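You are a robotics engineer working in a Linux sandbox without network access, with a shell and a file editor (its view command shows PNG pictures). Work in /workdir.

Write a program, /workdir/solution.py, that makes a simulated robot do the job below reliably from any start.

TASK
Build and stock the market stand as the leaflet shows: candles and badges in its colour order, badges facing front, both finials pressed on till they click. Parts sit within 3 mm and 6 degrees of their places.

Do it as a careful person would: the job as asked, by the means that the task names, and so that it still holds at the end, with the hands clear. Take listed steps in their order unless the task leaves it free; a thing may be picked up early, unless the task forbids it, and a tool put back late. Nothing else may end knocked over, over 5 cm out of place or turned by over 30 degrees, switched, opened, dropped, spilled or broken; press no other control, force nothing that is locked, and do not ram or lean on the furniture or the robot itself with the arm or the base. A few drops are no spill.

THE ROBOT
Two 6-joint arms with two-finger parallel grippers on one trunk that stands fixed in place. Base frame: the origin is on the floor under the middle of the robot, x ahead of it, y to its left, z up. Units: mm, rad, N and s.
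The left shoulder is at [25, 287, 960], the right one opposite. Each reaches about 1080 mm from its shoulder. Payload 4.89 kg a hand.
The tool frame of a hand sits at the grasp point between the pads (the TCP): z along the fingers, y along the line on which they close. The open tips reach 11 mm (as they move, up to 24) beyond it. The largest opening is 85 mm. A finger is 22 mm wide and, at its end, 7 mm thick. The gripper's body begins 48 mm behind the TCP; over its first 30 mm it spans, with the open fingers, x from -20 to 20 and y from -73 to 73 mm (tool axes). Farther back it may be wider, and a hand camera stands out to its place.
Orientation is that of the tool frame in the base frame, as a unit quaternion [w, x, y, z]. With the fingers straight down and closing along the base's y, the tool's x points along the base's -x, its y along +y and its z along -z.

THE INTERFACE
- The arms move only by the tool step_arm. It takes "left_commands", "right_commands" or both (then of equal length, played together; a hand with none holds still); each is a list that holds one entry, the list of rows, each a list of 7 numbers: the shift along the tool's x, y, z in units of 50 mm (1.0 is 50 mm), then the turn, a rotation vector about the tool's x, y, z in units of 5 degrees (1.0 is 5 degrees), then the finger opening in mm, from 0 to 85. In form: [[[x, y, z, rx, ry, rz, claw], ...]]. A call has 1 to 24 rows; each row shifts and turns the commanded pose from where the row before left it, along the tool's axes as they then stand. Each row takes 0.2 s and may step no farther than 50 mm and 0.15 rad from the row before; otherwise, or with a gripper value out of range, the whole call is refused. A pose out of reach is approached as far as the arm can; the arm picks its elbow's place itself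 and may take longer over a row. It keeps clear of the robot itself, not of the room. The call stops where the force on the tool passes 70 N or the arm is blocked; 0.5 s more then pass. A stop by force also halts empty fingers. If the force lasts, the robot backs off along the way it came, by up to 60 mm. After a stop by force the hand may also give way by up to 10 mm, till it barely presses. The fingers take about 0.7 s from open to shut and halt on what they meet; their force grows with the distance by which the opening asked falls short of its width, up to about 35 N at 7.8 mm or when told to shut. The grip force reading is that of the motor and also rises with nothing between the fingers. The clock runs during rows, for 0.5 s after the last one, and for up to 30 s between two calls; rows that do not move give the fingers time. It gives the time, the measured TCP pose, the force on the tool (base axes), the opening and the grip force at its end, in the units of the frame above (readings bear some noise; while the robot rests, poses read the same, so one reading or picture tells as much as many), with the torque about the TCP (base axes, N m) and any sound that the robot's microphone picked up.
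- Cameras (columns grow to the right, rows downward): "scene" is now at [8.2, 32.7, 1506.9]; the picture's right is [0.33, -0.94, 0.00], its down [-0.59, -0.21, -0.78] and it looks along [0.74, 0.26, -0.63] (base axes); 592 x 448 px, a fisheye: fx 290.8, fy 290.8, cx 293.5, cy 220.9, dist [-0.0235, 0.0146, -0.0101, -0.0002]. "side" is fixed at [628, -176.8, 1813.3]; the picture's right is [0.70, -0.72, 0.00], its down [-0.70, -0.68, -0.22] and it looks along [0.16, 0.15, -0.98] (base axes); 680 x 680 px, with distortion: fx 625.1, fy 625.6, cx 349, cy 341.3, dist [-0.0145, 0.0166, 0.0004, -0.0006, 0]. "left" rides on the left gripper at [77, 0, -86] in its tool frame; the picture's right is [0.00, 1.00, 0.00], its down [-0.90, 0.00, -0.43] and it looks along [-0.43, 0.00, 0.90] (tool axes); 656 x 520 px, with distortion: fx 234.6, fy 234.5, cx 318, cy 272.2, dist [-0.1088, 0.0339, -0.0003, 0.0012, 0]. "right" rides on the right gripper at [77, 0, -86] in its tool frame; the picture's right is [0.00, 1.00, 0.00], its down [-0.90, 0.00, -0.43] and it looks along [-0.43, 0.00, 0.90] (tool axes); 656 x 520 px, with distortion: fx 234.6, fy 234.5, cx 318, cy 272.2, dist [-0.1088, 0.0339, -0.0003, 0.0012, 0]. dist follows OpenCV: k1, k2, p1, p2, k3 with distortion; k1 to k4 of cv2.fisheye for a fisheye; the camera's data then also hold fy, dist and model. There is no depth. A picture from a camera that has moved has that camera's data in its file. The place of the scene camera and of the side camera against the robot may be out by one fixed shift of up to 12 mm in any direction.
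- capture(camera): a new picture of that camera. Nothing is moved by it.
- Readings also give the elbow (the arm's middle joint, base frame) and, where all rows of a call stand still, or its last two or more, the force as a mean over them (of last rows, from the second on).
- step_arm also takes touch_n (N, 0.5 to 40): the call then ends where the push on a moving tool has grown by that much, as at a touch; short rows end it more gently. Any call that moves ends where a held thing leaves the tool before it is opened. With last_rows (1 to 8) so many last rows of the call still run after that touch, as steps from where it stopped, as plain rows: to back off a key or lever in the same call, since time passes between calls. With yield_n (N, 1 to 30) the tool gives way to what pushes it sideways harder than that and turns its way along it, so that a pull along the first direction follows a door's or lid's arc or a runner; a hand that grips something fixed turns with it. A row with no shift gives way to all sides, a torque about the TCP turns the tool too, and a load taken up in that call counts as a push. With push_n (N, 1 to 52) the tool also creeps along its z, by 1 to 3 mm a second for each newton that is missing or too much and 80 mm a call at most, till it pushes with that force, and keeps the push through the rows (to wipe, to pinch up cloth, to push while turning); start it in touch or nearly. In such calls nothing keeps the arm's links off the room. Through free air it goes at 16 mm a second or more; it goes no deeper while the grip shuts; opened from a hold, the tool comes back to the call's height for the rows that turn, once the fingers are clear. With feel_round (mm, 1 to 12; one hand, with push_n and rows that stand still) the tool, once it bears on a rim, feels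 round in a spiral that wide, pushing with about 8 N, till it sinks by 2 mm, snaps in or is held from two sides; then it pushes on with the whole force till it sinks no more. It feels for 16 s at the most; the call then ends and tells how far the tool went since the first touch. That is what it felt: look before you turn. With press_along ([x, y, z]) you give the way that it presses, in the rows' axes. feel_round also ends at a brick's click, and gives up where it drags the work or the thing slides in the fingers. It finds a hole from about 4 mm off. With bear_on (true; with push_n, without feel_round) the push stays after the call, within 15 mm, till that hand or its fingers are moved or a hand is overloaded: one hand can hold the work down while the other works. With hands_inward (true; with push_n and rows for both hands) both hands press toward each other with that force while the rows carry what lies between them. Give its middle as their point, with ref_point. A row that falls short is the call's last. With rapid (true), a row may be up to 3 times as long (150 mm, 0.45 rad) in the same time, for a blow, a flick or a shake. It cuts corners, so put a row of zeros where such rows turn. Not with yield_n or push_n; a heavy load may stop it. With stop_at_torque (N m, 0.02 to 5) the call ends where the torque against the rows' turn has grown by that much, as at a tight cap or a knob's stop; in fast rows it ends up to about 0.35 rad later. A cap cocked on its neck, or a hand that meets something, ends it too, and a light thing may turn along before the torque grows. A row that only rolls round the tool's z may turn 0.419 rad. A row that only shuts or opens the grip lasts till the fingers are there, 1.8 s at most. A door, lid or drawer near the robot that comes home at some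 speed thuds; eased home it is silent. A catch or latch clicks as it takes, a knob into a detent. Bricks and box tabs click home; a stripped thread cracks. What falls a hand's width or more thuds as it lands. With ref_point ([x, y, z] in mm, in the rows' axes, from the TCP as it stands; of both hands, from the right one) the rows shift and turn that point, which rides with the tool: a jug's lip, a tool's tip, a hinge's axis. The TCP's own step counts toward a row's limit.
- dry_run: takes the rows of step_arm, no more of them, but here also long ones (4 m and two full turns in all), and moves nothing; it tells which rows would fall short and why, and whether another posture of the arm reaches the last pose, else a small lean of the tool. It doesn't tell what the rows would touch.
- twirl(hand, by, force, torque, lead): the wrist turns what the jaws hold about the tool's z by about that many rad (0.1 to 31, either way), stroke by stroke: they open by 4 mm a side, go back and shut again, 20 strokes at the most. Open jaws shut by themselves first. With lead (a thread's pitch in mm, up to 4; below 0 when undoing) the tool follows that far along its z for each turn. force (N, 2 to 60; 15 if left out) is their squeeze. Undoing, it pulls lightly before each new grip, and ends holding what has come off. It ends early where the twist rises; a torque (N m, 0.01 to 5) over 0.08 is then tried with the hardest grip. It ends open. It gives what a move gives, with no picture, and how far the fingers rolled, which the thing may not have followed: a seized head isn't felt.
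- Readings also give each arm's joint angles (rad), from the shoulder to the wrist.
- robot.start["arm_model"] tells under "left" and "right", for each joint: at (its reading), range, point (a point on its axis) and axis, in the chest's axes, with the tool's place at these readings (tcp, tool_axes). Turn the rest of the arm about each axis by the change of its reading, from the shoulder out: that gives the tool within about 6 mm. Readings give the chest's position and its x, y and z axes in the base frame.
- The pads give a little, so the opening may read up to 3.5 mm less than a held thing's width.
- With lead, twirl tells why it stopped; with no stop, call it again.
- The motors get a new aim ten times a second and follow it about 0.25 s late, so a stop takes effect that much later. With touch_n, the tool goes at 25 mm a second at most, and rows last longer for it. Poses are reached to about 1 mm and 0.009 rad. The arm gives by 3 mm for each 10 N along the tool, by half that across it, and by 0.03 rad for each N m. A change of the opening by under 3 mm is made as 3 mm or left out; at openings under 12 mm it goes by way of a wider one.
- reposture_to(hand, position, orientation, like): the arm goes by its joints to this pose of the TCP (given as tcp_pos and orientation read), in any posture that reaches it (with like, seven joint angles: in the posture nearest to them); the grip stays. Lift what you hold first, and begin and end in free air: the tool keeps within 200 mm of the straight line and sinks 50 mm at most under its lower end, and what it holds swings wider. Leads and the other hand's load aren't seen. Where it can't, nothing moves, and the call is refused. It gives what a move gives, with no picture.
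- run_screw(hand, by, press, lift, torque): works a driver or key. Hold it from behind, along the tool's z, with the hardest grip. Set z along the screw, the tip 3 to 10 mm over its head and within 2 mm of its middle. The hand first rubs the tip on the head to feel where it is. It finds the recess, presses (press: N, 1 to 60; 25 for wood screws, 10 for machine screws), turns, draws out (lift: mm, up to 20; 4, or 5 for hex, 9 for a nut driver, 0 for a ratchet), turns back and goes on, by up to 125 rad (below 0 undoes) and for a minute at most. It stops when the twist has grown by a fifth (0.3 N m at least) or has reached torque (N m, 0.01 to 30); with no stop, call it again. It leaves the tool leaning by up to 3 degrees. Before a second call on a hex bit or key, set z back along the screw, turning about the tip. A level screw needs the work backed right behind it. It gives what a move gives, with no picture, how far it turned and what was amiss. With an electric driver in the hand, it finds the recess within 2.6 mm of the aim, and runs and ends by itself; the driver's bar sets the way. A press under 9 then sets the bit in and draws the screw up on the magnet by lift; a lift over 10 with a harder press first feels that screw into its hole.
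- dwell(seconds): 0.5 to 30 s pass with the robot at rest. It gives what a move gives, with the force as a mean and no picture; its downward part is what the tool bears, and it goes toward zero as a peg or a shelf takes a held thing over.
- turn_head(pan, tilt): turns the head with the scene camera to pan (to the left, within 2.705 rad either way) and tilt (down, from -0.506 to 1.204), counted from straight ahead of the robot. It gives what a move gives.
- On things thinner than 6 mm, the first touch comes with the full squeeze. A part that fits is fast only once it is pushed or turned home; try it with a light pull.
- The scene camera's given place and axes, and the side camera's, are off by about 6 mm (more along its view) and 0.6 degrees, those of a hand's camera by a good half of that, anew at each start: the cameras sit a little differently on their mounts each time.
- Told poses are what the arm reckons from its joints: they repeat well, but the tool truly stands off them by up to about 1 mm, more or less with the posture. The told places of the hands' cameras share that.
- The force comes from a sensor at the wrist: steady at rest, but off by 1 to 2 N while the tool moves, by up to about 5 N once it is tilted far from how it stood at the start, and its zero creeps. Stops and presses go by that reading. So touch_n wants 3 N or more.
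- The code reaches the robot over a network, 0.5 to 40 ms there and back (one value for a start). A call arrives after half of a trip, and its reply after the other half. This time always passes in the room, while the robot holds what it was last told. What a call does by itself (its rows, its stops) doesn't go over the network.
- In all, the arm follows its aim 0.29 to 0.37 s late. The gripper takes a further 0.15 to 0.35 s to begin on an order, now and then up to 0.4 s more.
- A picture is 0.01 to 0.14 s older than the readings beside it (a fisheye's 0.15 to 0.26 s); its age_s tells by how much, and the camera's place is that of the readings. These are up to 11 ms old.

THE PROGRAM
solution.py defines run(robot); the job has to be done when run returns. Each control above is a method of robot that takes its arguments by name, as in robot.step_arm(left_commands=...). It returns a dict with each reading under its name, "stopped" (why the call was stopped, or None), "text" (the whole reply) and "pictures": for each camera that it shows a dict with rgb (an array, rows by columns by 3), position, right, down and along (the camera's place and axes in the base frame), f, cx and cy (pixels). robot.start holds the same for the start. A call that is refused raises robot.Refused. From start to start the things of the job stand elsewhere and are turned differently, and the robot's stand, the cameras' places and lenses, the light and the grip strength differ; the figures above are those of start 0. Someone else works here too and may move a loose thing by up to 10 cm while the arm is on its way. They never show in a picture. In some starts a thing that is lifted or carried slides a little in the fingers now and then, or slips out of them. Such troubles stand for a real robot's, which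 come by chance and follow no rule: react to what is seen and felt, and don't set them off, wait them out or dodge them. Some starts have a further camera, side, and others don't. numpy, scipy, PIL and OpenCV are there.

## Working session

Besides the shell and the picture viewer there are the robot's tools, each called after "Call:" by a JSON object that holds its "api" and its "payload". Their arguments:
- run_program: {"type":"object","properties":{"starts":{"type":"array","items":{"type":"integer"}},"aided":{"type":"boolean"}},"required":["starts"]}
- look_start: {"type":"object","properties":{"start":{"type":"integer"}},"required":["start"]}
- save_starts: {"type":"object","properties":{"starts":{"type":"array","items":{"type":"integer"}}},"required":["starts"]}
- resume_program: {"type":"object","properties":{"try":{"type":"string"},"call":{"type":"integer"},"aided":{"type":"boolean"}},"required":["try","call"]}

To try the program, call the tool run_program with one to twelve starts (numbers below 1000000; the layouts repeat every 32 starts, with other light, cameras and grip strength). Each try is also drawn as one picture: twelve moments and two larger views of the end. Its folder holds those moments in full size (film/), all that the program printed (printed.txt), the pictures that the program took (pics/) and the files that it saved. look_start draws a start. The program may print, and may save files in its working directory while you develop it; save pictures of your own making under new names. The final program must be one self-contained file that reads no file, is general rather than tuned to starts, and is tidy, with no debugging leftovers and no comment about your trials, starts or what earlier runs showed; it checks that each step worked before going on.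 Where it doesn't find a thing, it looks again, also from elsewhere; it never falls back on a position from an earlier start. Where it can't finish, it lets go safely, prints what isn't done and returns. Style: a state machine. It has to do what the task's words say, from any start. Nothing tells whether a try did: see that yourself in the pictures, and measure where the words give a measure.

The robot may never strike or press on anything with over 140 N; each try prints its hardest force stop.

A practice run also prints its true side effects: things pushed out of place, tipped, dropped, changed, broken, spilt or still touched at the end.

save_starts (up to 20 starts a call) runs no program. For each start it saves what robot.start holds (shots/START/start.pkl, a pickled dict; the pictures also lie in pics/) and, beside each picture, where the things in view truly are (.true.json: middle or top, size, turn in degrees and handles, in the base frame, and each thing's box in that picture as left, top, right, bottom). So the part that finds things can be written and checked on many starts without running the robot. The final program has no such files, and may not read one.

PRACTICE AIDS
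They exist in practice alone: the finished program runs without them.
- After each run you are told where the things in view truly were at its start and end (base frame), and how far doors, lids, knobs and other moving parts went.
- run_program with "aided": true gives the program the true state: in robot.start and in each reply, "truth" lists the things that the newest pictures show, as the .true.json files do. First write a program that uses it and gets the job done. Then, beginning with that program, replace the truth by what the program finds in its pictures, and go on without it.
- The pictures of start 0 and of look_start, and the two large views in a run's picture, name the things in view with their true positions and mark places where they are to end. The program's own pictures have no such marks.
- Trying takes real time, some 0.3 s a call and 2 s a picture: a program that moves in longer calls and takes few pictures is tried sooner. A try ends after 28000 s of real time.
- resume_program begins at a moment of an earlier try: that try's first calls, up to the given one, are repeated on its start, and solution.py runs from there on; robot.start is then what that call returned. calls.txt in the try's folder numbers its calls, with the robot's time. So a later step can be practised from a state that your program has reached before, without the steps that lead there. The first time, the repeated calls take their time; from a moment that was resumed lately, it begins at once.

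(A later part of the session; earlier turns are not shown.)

Call:
{"api": "run_program", "payload": {"starts": [144,145,146,147,148,149,150,151]}}

```text
start 144: the program ran to its end; ended at 1917 s after 1257 calls; force stops 1, the hardest at 70 N; side effects: none; picture: runs/014_start144/film.png
truly, at the start (base frame, mm): stall stand base middle [822.0, 106.0, 750.0], turned 178.0 degrees; stepped side middle [950.0, -190.0, 794.0], turned -90.0 degrees; stepped side middle [950.0, -245.0, 794.0], turned -90.0 degrees; badge shelf middle [850.0, 440.0, 762.0], turned 0.0 degrees; candle shelf middle [793.0, 538.0, 762.0], turned -177.0 degrees; badge card middle [757.0, -126.0, 772.0], turned -90.0 degrees; badge card middle [757.0, -242.0, 772.0], turned -90.0 degrees; badge card middle [757.0, -68.0, 772.0], turned -90.0 degrees; badge card middle [757.0, -184.0, 772.0], turned -90.0 degrees; stall candle middle [825.0, -184.0, 786.0], turned -90.0 degrees; stall candle middle [825.0, -68.0, 786.0], turned -90.0 degrees; stall candle middle [825.0, -242.0, 786.0], turned -90.0 degrees; stall candle middle [825.0, -126.0, 786.0], turned -90.0 degrees; sign post middle [995.0, -65.0, 809.0], turned -90.0 degrees; sign post middle [995.0, -125.0, 809.0], turned -90.0 degrees; stall sign middle [850.0, 365.0, 774.0], turned 0.0 degrees
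truly, at the end (base frame, mm): stall stand base middle [736.0, 130.0, 750.0], turned -78.0 degrees; stepped side middle [764.0, 8.0, 798.0], turned -78.0 degrees; stepped side middle [711.0, 252.0, 798.0], turned -78.0 degrees; badge shelf middle [767.0, 136.0, 838.0], turned -78.0 degrees; candle shelf middle [708.0, 124.0, 802.0], turned 102.0 degrees; badge card middle [749.0, 200.0, 863.0], turned -78.0 degrees; badge card middle [793.0, -304.0, 743.0], turned -90.0 degrees; badge card middle [768.0, 114.0, 863.0], turned -78.0 degrees; badge card middle [762.0, -170.0, 759.0], turned -135.0 degrees; stall candle middle [691.0, 202.0, 802.0], turned -59.0 degrees; stall candle middle [702.0, 150.0, 802.0], turned -63.0 degrees; stall candle middle [833.0, -249.0, 786.0], turned -90.0 degrees; stall candle middle [724.0, 45.0, 802.0], turned -78.0 degrees; sign post middle [788.0, 38.0, 896.0], turned -76.0 degrees; sign post middle [746.0, 234.0, 896.0], turned -17.0 degrees; stall sign middle [767.0, 136.0, 932.0], turned -78.0 degrees
The leaflet shows the badges blue, orange, purple, green and the candles yellow, purple, green, red.
orange badge: dev drop
orange badge: the fingers did not close on the part
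orange badge: the fingers did not close on the part
orange badge: the fingers did not close on the part
orange badge: the fingers did not close on the part
orange badge: the fingers did not close on the part
orange badge: the fingers did not close on the part
SKIP orange badge
purple badge: the right arm was stopped: stopped in row 3 (right hand): the held thing left the tool; the commanded pose is now the measured one
green badge: dev drop
green badge: the fingers did not close on the part
green badge: the fingers did not close on the part
green badge: the fingers did not close on the part
green badge: the fingers did not close on the part
green badge: the fingers did not close on the part
green badge: the fingers did not close on the part
SKIP green badge
yellow candle: the left arm was stopped: stopped in row 3 (left hand): the held thing left the tool; the commanded pose is now the measured one
yellow candle: dev drop
yellow candle: the fingers did not close on the part
green candle: dev drop
green candle: no grip reaches both the part and its place
green candle: no grip reaches both the part and its place
green candle: no grip reaches both the part and its place
green candle: no grip reaches both the part and its place
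green candle: no grip reaches both the part and its place
green candle: no grip reaches both the part and its place
SKIP green candle
amber post: dev drop
red finial: dev drop
The stand is built and stocked.
{'calls': 1257, 't': 1916.7, 'pics': 306} 2525 196

start 145: the program ran to its end; ended at 1854 s after 1205 calls; force stops 0; side effects: none; picture: runs/014_start145/film.png
truly, at the start (base frame, mm): stall stand base middle [772.0, -7.0, 750.0], turned -12.0 degrees; stepped side middle [900.0, -348.0, 794.0], turned -91.0 degrees; stepped side middle [899.0, -403.0, 794.0], turned -91.0 degrees; badge shelf middle [775.0, 255.0, 762.0], turned -24.0 degrees; candle shelf middle [812.0, 337.0, 762.0], turned -24.0 degrees; badge card middle [709.0, -279.0, 772.0], turned -91.0 degrees; badge card middle [706.0, -395.0, 772.0], turned -91.0 degrees; badge card middle [711.0, -221.0, 772.0], turned -91.0 degrees; badge card middle [708.0, -337.0, 772.0], turned -91.0 degrees; stall candle middle [776.0, -339.0, 786.0], turned -91.0 degrees; stall candle middle [779.0, -223.0, 786.0], turned -91.0 degrees; stall candle middle [774.0, -397.0, 786.0], turned -91.0 degrees; stall candle middle [777.0, -281.0, 786.0], turned -91.0 degrees; sign post middle [949.0, -224.0, 809.0], turned -91.0 degrees; sign post middle [947.0, -284.0, 809.0], turned -91.0 degrees; stall sign middle [744.0, 187.0, 774.0], turned -24.0 degrees
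truly, at the end (base frame, mm): stall stand base middle [772.0, -7.0, 750.0], turned -12.0 degrees; stepped side middle [650.0, 19.0, 798.0], turned -12.0 degrees; stepped side middle [895.0, -32.0, 798.0], turned -12.0 degrees; badge shelf middle [779.0, 22.0, 838.0], turned -12.0 degrees; candle shelf middle [766.0, -36.0, 802.0], turned -12.0 degrees; badge card middle [713.0, 32.0, 863.0], turned -12.0 degrees; badge card middle [756.0, 23.0, 863.0], turned -12.0 degrees; badge card middle [799.0, 14.0, 863.0], turned -12.0 degrees; badge card middle [797.0, -154.0, 743.0], turned -55.0 degrees; stall candle middle [687.0, -20.0, 802.0], turned -41.0 degrees; stall candle middle [778.0, -222.0, 786.0], turned -91.0 degrees; stall candle middle [774.0, -397.0, 786.0], turned -91.0 degrees; stall candle middle [845.0, -53.0, 802.0], turned -27.0 degrees; sign post middle [877.0, 2.0, 896.0], turned -73.0 degrees; sign post middle [681.0, 43.0, 896.0], turned -46.0 degrees; stall sign middle [779.0, 22.0, 932.0], turned -12.0 degrees
The leaflet shows the badges blue, orange, purple, green and the candles yellow, purple, green, red.
orange badge: dev drop
orange badge: the fingers did not close on the part
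orange badge: the fingers did not close on the part
orange badge: the fingers did not close on the part
orange badge: the part slipped out of the fingers
green badge: dev drop
green badge: the fingers did not close on the part
green badge: the fingers did not close on the part
green badge: the fingers did not close on the part
green badge: the fingers did not close on the part
green badge: the fingers did not close on the part
green badge: the part slipped out of the fingers
SKIP green badge
purple candle: dev drop
purple candle: no grip reaches both the part and its place
purple candle: no grip reaches both the part and its place
purple candle: no grip reaches both the part and its place
purple candle: no grip reaches both the part and its place
purple candle: no grip reaches both the part and its place
purple candle: no grip reaches both the part and its place
SKIP purple candle
green candle: dev drop
green candle: no grip reaches both the part and its place
green candle: no grip reaches both the part and its place
green candle: no grip reaches both the part and its place
green candle: no grip reaches both the part and its place
green candle: no grip reaches both the part and its place
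green candle: no grip reaches both the part and its place
SKIP green candle
amber post: dev drop
red finial: dev drop
The stand is built and stocked.
{'calls': 1205, 't': 1854.4, 'pics': 323} 2481 228

start 146: the program ran to its end; ended at 1650 s after 1060 calls; force stops 0; side effects: none; picture: runs/014_start146/film.png
truly, at the start (base frame, mm): stall stand base middle [851.0, 20.0, 750.0], turned 141.0 degrees; stepped side middle [950.0, -340.0, 794.0], turned -90.0 degrees; stepped side middle [950.0, -395.0, 794.0], turned -90.0 degrees; badge shelf middle [850.0, 290.0, 762.0], turned 0.0 degrees; candle shelf middle [850.0, 380.0, 762.0], turned 0.0 degrees; badge card middle [757.0, -276.0, 772.0], turned -90.0 degrees; badge card middle [757.0, -392.0, 772.0], turned -90.0 degrees; badge card middle [757.0, -218.0, 772.0], turned -90.0 degrees; badge card middle [757.0, -334.0, 772.0], turned -90.0 degrees; stall candle middle [825.0, -334.0, 786.0], turned -90.0 degrees; stall candle middle [825.0, -218.0, 786.0], turned -90.0 degrees; stall candle middle [825.0, -392.0, 786.0], turned -90.0 degrees; stall candle middle [825.0, -276.0, 786.0], turned -90.0 degrees; sign post middle [995.0, -215.0, 809.0], turned -90.0 degrees; sign post middle [995.0, -275.0, 809.0], turned -90.0 degrees; stall sign middle [769.0, 222.0, 774.0], turned -173.0 degrees
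truly, at the end (base frame, mm): stall stand base middle [774.0, 0.0, 750.0], turned -102.0 degrees; stepped side middle [801.0, 122.0, 798.0], turned -102.0 degrees; stepped side middle [749.0, -122.0, 798.0], turned -102.0 degrees; badge shelf middle [804.0, -7.0, 838.0], turned -102.0 degrees; candle shelf middle [746.0, 6.0, 802.0], turned -102.0 degrees; badge card middle [787.0, -285.0, 759.0], turned -86.0 degrees; badge card middle [805.0, 15.0, 863.0], turned -102.0 degrees; badge card middle [796.0, -28.0, 863.0], turned -102.0 degrees; badge card middle [794.0, -244.0, 760.0], turned -103.0 degrees; stall candle middle [762.0, 85.0, 802.0], turned -87.0 degrees; stall candle middle [750.0, 32.0, 802.0], turned 109.0 degrees; stall candle middle [824.0, -393.0, 786.0], turned -89.0 degrees; stall candle middle [729.0, -73.0, 802.0], turned -86.0 degrees; sign post middle [784.0, -104.0, 896.0], turned -87.0 degrees; sign post middle [825.0, 91.0, 896.0], turned -74.0 degrees; stall sign middle [804.0, -7.0, 932.0], turned 78.0 degrees
The leaflet shows the badges blue, orange, purple, green and the candles yellow, purple, green, red.
blue badge: dev drop
blue badge: the fingers did not close on the part
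blue badge: the fingers did not close on the part
blue badge: the fingers did not close on the part
blue badge: the fingers did not close on the part
blue badge: the fingers did not close on the part
blue badge: the fingers did not close on the part
SKIP blue badge
green badge: dev drop
green badge: no grip reaches both the part and its place
green badge: no grip reaches both the part and its place
green badge: no grip reaches both the part and its place
green badge: no grip reaches both the part and its place
green badge: no grip reaches both the part and its place
green badge: no grip reaches both the part and its place
SKIP green badge
purple candle: dev drop
green candle: dev drop
green candle: no grip reaches both the part and its place
green candle: no grip reaches both the part and its place
green candle: no grip reaches both the part and its place
green candle: no grip reaches both the part and its place
green candle: no grip reaches both the part and its place
green candle: no grip reaches both the part and its place
SKIP green candle
amber post: dev drop
red finial: dev drop
The stand is built and stocked.
{'calls': 1060, 't': 1649.6, 'pics': 273} 2212 190

start 147: the program ran to its end; ended at 1689 s after 1216 calls; force stops 0; side effects: stall card green on the floor; picture: runs/014_start147/film.png
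truly, at the start (base frame, mm): stall stand base middle [781.0, -75.0, 750.0], turned -162.0 degrees; stepped side middle [900.0, -390.0, 794.0], turned -90.0 degrees; stepped side middle [900.0, -445.0, 794.0], turned -90.0 degrees; badge shelf middle [801.0, 201.0, 762.0], turned -7.0 degrees; candle shelf middle [813.0, 290.0, 762.0], turned -7.0 degrees; badge card middle [707.0, -326.0, 772.0], turned -90.0 degrees; badge card middle [707.0, -442.0, 772.0], turned -90.0 degrees; badge card middle [707.0, -268.0, 772.0], turned -90.0 degrees; badge card middle [707.0, -384.0, 772.0], turned -90.0 degrees; stall candle middle [775.0, -384.0, 786.0], turned -90.0 degrees; stall candle middle [775.0, -268.0, 786.0], turned -90.0 degrees; stall candle middle [775.0, -442.0, 786.0], turned -90.0 degrees; stall candle middle [775.0, -326.0, 786.0], turned -90.0 degrees; sign post middle [945.0, -265.0, 809.0], turned -90.0 degrees; sign post middle [945.0, -325.0, 809.0], turned -90.0 degrees; stall sign middle [792.0, 127.0, 774.0], turned -7.0 degrees
truly, at the end (base frame, mm): stall stand base middle [740.0, -94.0, 750.0], turned -142.0 degrees; stepped side middle [840.0, -18.0, 798.0], turned -142.0 degrees; stepped side middle [642.0, -171.0, 798.0], turned -142.0 degrees; badge shelf middle [760.0, -118.0, 838.0], turned 38.0 degrees; candle shelf middle [722.0, -70.0, 802.0], turned 38.0 degrees; badge card middle [811.0, -146.0, 750.0], turned 128.0 degrees; badge card middle [775.0, -101.0, 863.0], turned -142.0 degrees; badge card middle [739.0, -129.0, 863.0], turned -142.0 degrees; badge card middle [430.0, -210.0, 3.0], turned -39.0 degrees; stall candle middle [787.0, -21.0, 803.0], turned -163.0 degrees; stall candle middle [743.0, -53.0, 802.0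], turned -111.0 degrees; stall candle middle [701.0, -87.0, 802.0], turned -94.0 degrees; stall candle middle [658.0, -119.0, 802.0], turned -112.0 degrees; sign post middle [839.0, -57.0, 896.0], turned -68.0 degrees; sign post middle [681.0, -179.0, 896.0], turned -83.0 degrees; stall sign middle [760.0, -119.0, 932.0], turned 38.0 degrees
The leaflet shows the badges blue, orange, purple, green and the candles yellow, purple, green, red.
blue badge: dev drop
blue badge: no grip reaches both the part and its place
blue badge: no grip reaches both the part and its place
blue badge: no grip reaches both the part and its place
blue badge: no grip reaches both the part and its place
blue badge: no grip reaches both the part and its place
blue badge: no grip reaches both the part and its place
SKIP blue badge
green badge: dev drop
green badge: the part slipped out of the fingers
green badge: the part slipped out of the fingers
green badge: the part is not to be seen
green badge: the part is not to be seen
green badge: the part is not to be seen
green badge: the part is not to be seen
SKIP green badge
yellow candle: dev drop
yellow candle: no grip reaches both the part and its place
green candle: dev drop
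amber post: dev drop
cream sign: the part does not go in
red finial: dev drop
The stand is built and stocked.
{'calls': 1216, 't': 1688.9, 'pics': 277} 2386 189

start 148: the program ran to its end; ended at 2987 s after 2192 calls; force stops 0; side effects: none; picture: runs/014_start148/film.png
truly, at the start (base frame, mm): stall stand base middle [799.0, 25.0, 750.0], turned -30.0 degrees; stepped side middle [950.0, -290.0, 794.0], turned -90.0 degrees; stepped side middle [950.0, -345.0, 794.0], turned -90.0 degrees; badge shelf middle [898.0, 330.0, 762.0], turned 3.0 degrees; candle shelf middle [850.0, 430.0, 762.0], turned 0.0 degrees; badge card middle [757.0, -226.0, 772.0], turned -90.0 degrees; badge card middle [757.0, -342.0, 772.0], turned -90.0 degrees; badge card middle [757.0, -168.0, 772.0], turned -90.0 degrees; badge card middle [757.0, -284.0, 772.0], turned -90.0 degrees; stall candle middle [825.0, -284.0, 786.0], turned -90.0 degrees; stall candle middle [825.0, -168.0, 786.0], turned -90.0 degrees; stall candle middle [825.0, -342.0, 786.0], turned -90.0 degrees; stall candle middle [825.0, -226.0, 786.0], turned -90.0 degrees; sign post middle [995.0, -165.0, 809.0], turned -90.0 degrees; sign post middle [995.0, -225.0, 809.0], turned -90.0 degrees; stall sign middle [850.0, 265.0, 774.0], turned 0.0 degrees
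truly, at the end (base frame, mm): stall stand base middle [799.0, 25.0, 750.0], turned -30.0 degrees; stepped side middle [691.0, 88.0, 798.0], turned -30.0 degrees; stepped side middle [908.0, -36.0, 798.0], turned -30.0 degrees; badge shelf middle [814.0, 52.0, 838.0], turned -30.0 degrees; candle shelf middle [785.0, 0.0, 802.0], turned -30.0 degrees; badge card middle [787.0, -229.0, 759.0], turned -91.0 degrees; badge card middle [793.0, 60.0, 863.0], turned -30.0 degrees; badge card middle [832.0, 39.0, 863.0], turned -30.0 degrees; badge card middle [869.0, 17.0, 863.0], turned -30.0 degrees; stall candle middle [714.0, 39.0, 802.0], turned -45.0 degrees; stall candle middle [826.0, -166.0, 786.0], turned -92.0 degrees; stall candle middle [808.0, -14.0, 802.0], turned -44.0 degrees; stall candle middle [834.0, -425.0, 751.0], turned 86.0 degrees; sign post middle [727.0, 102.0, 896.0], turned -75.0 degrees; sign post middle [921.0, -62.0, 800.0], turned -68.0 degrees; stall sign middle [850.0, 265.0, 774.0], turned 0.0 degrees
The leaflet shows the badges blue, orange, purple, green and the candles yellow, purple, green, red.
blue badge: dev drop
blue badge: the fingers did not close on the part
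blue badge: the fingers did not close on the part
blue badge: the fingers did not close on the part
blue badge: the fingers did not close on the part
blue badge: the fingers did not close on the part
blue badge: the fingers did not close on the part
SKIP blue badge
purple badge: dev drop
purple candle: dev drop
purple candle: no grip reaches both the part and its place
purple candle: no grip reaches both the part and its place
purple candle: no grip reaches both the part and its place
purple candle: no grip reaches both the part and its place
purple candle: no grip reaches both the part and its place
purple candle: no grip reaches both the part and its place
SKIP purple candle
red candle: dev drop
red candle: the part does not go in
red candle: the part does not go in
red candle: the part does not go in
red candle: the part does not go in
red candle: the part does not go in
red candle: the part does not go in
SKIP red candle
amber post: dev drop
amber post: the part is not to be seen
amber post: no grip reaches both the part and its place
amber post: no grip reaches both the part and its place
amber post: no grip reaches both the part and its place
amber post: no grip reaches both the part and its place
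amber post: no grip reaches both the part and its place
amber post: no grip reaches both the part and its place
amber post: no grip reaches both the part and its place
Not done: amber post, cream sign, red finial, red finial
{'calls': 2192, 't': 2987.0, 'pics': 415} 4676 246

start 149: the program ran to its end; ended at 1534 s after 970 calls; force stops 0; side effects: none; picture: runs/014_start149/film.png
truly, at the start (base frame, mm): stall stand base middle [770.0, 77.0, 750.0], turned -19.0 degrees; stepped side middle [914.0, -291.0, 794.0], turned -89.0 degrees; stepped side middle [914.0, -346.0, 794.0], turned -89.0 degrees; badge shelf middle [800.0, 340.0, 762.0], turned 0.0 degrees; candle shelf middle [740.0, 435.0, 761.0], turned -6.0 degrees; badge card middle [720.0, -230.0, 772.0], turned -89.0 degrees; badge card middle [722.0, -346.0, 772.0], turned -89.0 degrees; badge card middle [719.0, -172.0, 772.0], turned -89.0 degrees; badge card middle [721.0, -288.0, 772.0], turned -89.0 degrees; stall candle middle [788.0, -287.0, 786.0], turned -89.0 degrees; stall candle middle [787.0, -171.0, 786.0], turned -89.0 degrees; stall candle middle [789.0, -345.0, 786.0], turned -89.0 degrees; stall candle middle [788.0, -229.0, 786.0], turned -89.0 degrees; sign post middle [957.0, -166.0, 809.0], turned -89.0 degrees; sign post middle [958.0, -226.0, 809.0], turned -89.0 degrees; stall sign middle [800.0, 265.0, 774.0], turned 0.0 degrees
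truly, at the end (base frame, mm): stall stand base middle [753.0, -14.0, 750.0], turned -8.0 degrees; stepped side middle [629.0, 5.0, 798.0], turned -8.0 degrees; stepped side middle [876.0, -31.0, 798.0], turned -8.0 degrees; badge shelf middle [757.0, 16.0, 838.0], turned -8.0 degrees; candle shelf middle [748.0, -43.0, 802.0], turned -8.0 degrees; badge card middle [692.0, 22.0, 863.0], turned -8.0 degrees; badge card middle [734.0, 16.0, 863.0], turned -8.0 degrees; badge card middle [778.0, 9.0, 863.0], turned -8.0 degrees; badge card middle [742.0, -288.0, 759.0], turned -89.0 degrees; stall candle middle [790.0, -287.0, 786.0], turned -89.0 degrees; stall candle middle [721.0, -39.0, 802.0], turned -39.0 degrees; stall candle middle [775.0, -47.0, 802.0], turned -8.0 degrees; stall candle middle [791.0, -213.0, 799.0], turned -81.0 degrees; sign post middle [848.0, -130.0, 747.0], turned 91.0 degrees; sign post middle [658.0, 31.0, 896.0], turned -84.0 degrees; stall sign middle [800.0, 265.0, 774.0], turned 0.0 degrees
The leaflet shows the badges blue, orange, purple, green and the candles yellow, purple, green, red.
blue badge: dev drop
blue badge: the badge is not where it was
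blue badge: the badge is not where it was
green badge: dev drop
green badge: the fingers did not close on the part
green badge: the fingers did not close on the part
green badge: the fingers did not close on the part
green badge: the fingers did not close on the part
green badge: the fingers did not close on the part
green badge: the fingers did not close on the part
SKIP green badge
yellow candle: dev drop
yellow candle: no grip reaches both the part and its place
yellow candle: no grip reaches both the part and its place
yellow candle: no grip reaches both the part and its place
yellow candle: no grip reaches both the part and its place
yellow candle: no grip reaches both the part and its place
yellow candle: no grip reaches both the part and its place
SKIP yellow candle
red candle: dev drop
red candle: no grip reaches both the part and its place
red candle: no grip reaches both the part and its place
red candle: no grip reaches both the part and its place
red candle: no grip reaches both the part and its place
red candle: no grip reaches both the part and its place
red candle: no grip reaches both the part and its place
SKIP red candle
amber post: dev drop
amber post: no grip reaches both the part and its place
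amber post: no grip reaches both the part and its place
amber post: no grip reaches both the part and its place
amber post: no grip reaches both the part and its place
amber post: no grip reaches both the part and its place
amber post: no grip reaches both the part and its place
Not done: amber post, cream sign, red finial, red finial
{'calls': 970, 't': 1534.3, 'pics': 274} 2033 264

start 150: the program ran to its end; ended at 1828 s after 1246 calls; force stops 0; side effects: none; picture: runs/014_start150/film.png
truly, at the start (base frame, mm): stall stand base middle [754.0, 39.0, 750.0], turned 2.0 degrees; stepped side middle [880.0, -298.0, 794.0], turned -91.0 degrees; stepped side middle [878.0, -353.0, 794.0], turned -91.0 degrees; badge shelf middle [802.0, 329.0, 762.0], turned -1.0 degrees; candle shelf middle [804.0, 419.0, 762.0], turned -1.0 degrees; badge card middle [688.0, -230.0, 772.0], turned -91.0 degrees; badge card middle [686.0, -346.0, 772.0], turned -91.0 degrees; badge card middle [690.0, -172.0, 772.0], turned -91.0 degrees; badge card middle [687.0, -288.0, 772.0], turned -91.0 degrees; stall candle middle [755.0, -289.0, 786.0], turned -91.0 degrees; stall candle middle [757.0, -173.0, 786.0], turned -91.0 degrees; stall candle middle [754.0, -347.0, 786.0], turned -91.0 degrees; stall candle middle [756.0, -231.0, 786.0], turned -91.0 degrees; sign post middle [927.0, -174.0, 809.0], turned -91.0 degrees; sign post middle [926.0, -234.0, 809.0], turned -91.0 degrees; stall sign middle [800.0, 254.0, 774.0], turned -1.0 degrees
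truly, at the end (base frame, mm): stall stand base middle [754.0, 39.0, 750.0], turned 3.0 degrees; stepped side middle [629.0, 35.0, 798.0], turned 3.0 degrees; stepped side middle [879.0, 46.0, 798.0], turned 3.0 degrees; badge shelf middle [753.0, 71.0, 838.0], turned 3.0 degrees; candle shelf middle [755.0, 10.0, 802.0], turned 3.0 degrees; badge card middle [687.0, 64.0, 863.0], turned 3.0 degrees; badge card middle [714.0, -347.0, 759.0], turned -94.0 degrees; badge card middle [719.0, -162.0, 759.0], turned -93.0 degrees; badge card middle [818.0, 70.0, 863.0], turned 3.0 degrees; stall candle middle [754.0, -289.0, 786.0], turned -91.0 degrees; stall candle middle [728.0, 9.0, 802.0], turned -26.0 degrees; stall candle middle [766.0, -169.0, 799.0], turned -70.0 degrees; stall candle middle [836.0, 13.0, 802.0], turned 32.0 degrees; sign post middle [853.0, 75.0, 896.0], turned -44.0 degrees; sign post middle [653.0, 66.0, 896.0], turned -133.0 degrees; stall sign middle [753.0, 70.0, 932.0], turned 3.0 degrees
The leaflet shows the badges blue, orange, purple, green and the candles yellow, purple, green, red.
orange badge: dev drop
orange badge: the fingers did not close on the part
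orange badge: the fingers did not close on the part
orange badge: the fingers did not close on the part
orange badge: the fingers did not close on the part
orange badge: the fingers did not close on the part
orange badge: the fingers did not close on the part
SKIP orange badge
purple badge: the right arm was stopped: stopped in row 3 (right hand): the held thing left the tool; the commanded pose is now the measured one
purple badge: dev drop
purple badge: the fingers did not close on the part
purple badge: the fingers did not close on the part
purple badge: the fingers did not close on the part
purple badge: the fingers did not close on the part
purple badge: the fingers did not close on the part
SKIP purple badge
green badge: the left arm was stopped: stopped in row 3 (left hand): the held thing left the tool; the commanded pose is now the measured one
yellow candle: dev drop
yellow candle: the fingers did not close on the part
yellow candle: the fingers did not close on the part
yellow candle: the fingers did not close on the part
yellow candle: the fingers did not close on the part
yellow candle: the fingers did not close on the part
yellow candle: the fingers did not close on the part
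SKIP yellow candle
green candle: dev drop
green candle: no grip reaches both the part and its place
green candle: no grip reaches both the part and its place
green candle: no grip reaches both the part and its place
green candle: no grip reaches both the part and its place
green candle: no grip reaches both the part and its place
green candle: no grip reaches both the part and its place
SKIP green candle
amber post: dev drop
red finial: dev drop
The stand is built and stocked.
{'calls': 1246, 't': 1828.0, 'pics': 317} 2497 189

start 151: the program ran to its end; ended at 2290 s after 1596 calls; force stops 0; side effects: none; picture: runs/014_start151/film.png
truly, at the start (base frame, mm): stall stand base middle [792.0, -112.0, 750.0], turned 9.0 degrees; stepped side middle [896.0, -403.0, 794.0], turned -92.0 degrees; stepped side middle [894.0, -458.0, 794.0], turned -92.0 degrees; badge shelf middle [736.0, 226.0, 761.0], turned -5.0 degrees; candle shelf middle [800.0, 330.0, 762.0], turned 0.0 degrees; badge card middle [706.0, -333.0, 772.0], turned -92.0 degrees; badge card middle [702.0, -449.0, 772.0], turned -92.0 degrees; badge card middle [707.0, -275.0, 772.0], turned -92.0 degrees; badge card middle [704.0, -391.0, 772.0], turned -92.0 degrees; stall candle middle [771.0, -393.0, 786.0], turned -92.0 degrees; stall candle middle [775.0, -277.0, 786.0], turned -92.0 degrees; stall candle middle [770.0, -451.0, 786.0], turned -92.0 degrees; stall candle middle [773.0, -335.0, 786.0], turned -92.0 degrees; sign post middle [945.0, -280.0, 809.0], turned -92.0 degrees; sign post middle [943.0, -340.0, 809.0], turned -92.0 degrees; stall sign middle [800.0, 165.0, 774.0], turned 0.0 degrees
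truly, at the end (base frame, mm): stall stand base middle [792.0, -112.0, 750.0], turned 9.0 degrees; stepped side middle [668.0, -131.0, 798.0], turned 9.0 degrees; stepped side middle [915.0, -92.0, 798.0], turned 9.0 degrees; badge shelf middle [787.0, -82.0, 838.0], turned 9.0 degrees; candle shelf middle [797.0, -141.0, 802.0], turned 9.0 degrees; badge card middle [731.0, -323.0, 759.0], turned -74.0 degrees; badge card middle [766.0, -89.0, 863.0], turned 9.0 degrees; badge card middle [728.0, -341.0, 764.0], turned -151.0 degrees; badge card middle [852.0, -74.0, 863.0], turned 9.0 degrees; stall candle middle [717.0, -154.0, 802.0], turned -11.0 degrees; stall candle middle [770.0, -146.0, 803.0], turned 10.0 degrees; stall candle middle [769.0, -451.0, 786.0], turned -93.0 degrees; stall candle middle [877.0, -130.0, 802.0], turned -14.0 degrees; sign post middle [687.0, -81.0, 901.0], turned -70.0 degrees; sign post middle [873.0, -80.0, 900.0], turned 176.0 degrees; stall sign middle [800.0, 165.0, 774.0], turned 0.0 degrees
The leaflet shows the badges blue, orange, purple, green and the candles yellow, purple, green, red.
blue badge: dev drop
blue badge: the fingers did not close on the part
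blue badge: the fingers did not close on the part
blue badge: the fingers did not close on the part
blue badge: the fingers did not close on the part
blue badge: the fingers did not close on the part
blue badge: the fingers did not close on the part
SKIP blue badge
purple badge: dev drop
purple badge: the fingers did not close on the part
purple badge: the fingers did not close on the part
purple badge: the fingers did not close on the part
purple badge: the fingers did not close on the part
purple badge: the fingers did not close on the part
purple badge: the fingers did not close on the part
SKIP purple badge
yellow candle: dev drop
green candle: dev drop
green candle: no grip reaches both the part and its place
green candle: no grip reaches both the part and its place
green candle: no grip reaches both the part and its place
green candle: no grip reaches both the part and its place
green candle: no grip reaches both the part and its place
green candle: no grip reaches both the part and its place
SKIP green candle
amber post: dev drop
amber post: the part is not to be seen
amber post: the part does not go in
amber post: the part does not go in
amber post: the part does not go in
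amber post: the part does not go in
amber post: the part does not go in
amber post: the part did not stay in its seat
amber post: the post is not where it was
Not done: amber post, cream sign, red finial, red finial
{'calls': 1596, 't': 2289.8, 'pics': 344} 3597 267
```

```bash
cd /workdir; ls; wc -l src/*.py dev/*.py; ls runs | tail -12
```

```text
__pycache__
build.sh
dev
drop.sh
log.txt
pics
runs
sheet.py
shots
solution.py
src
start0
tab.py
v
    85 src/a_geom.py
   302 src/b_shapes.py
   339 src/c_fit.py
   274 src/d_find.py
   175 src/e_arm.py
   318 src/f_plan.py
   699 src/g_job.py
    82 dev/a_geom.py
   109 dev/b_shapes.py
   231 dev/c_fit.py
     9 dev/calls.py
    25 dev/cases.py
    30 dev/col.py
     7 dev/ed.py
    18 dev/leaf0.py
    68 dev/lib.py
    31 dev/m2.py
    93 dev/meas.py
     8 dev/mont.py
    29 dev/ov.py
    19 dev/pic.py
    32 dev/rect.py
    31 dev/replay.py
    21 dev/sheet2.py
    17 dev/stat.py
    43 dev/t_all.py
    55 dev/t_cover.py
    16 dev/t_find.py
    12 dev/t_free.py
    12 dev/t_lay.py
    16 dev/t_leaf.py
    14 dev/t_mask.py
    19 dev/t_plan.py
    26 dev/t_prof.py
    16 dev/t_read.py
    10 dev/t_sign.py
    26 dev/t_slide.py
    15 dev/t_tray.py
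    99 dev/tail.py
    19 dev/x1.py
    30 dev/x2.py
    33 dev/x3.py
    18 dev/x4.py
    45 dev/xlib.py
  3576 total
013_start140
013_start141
013_start142
013_start143
014_start144
014_start145
014_start146
014_start147
014_start148
014_start149
014_start150
014_start151
```

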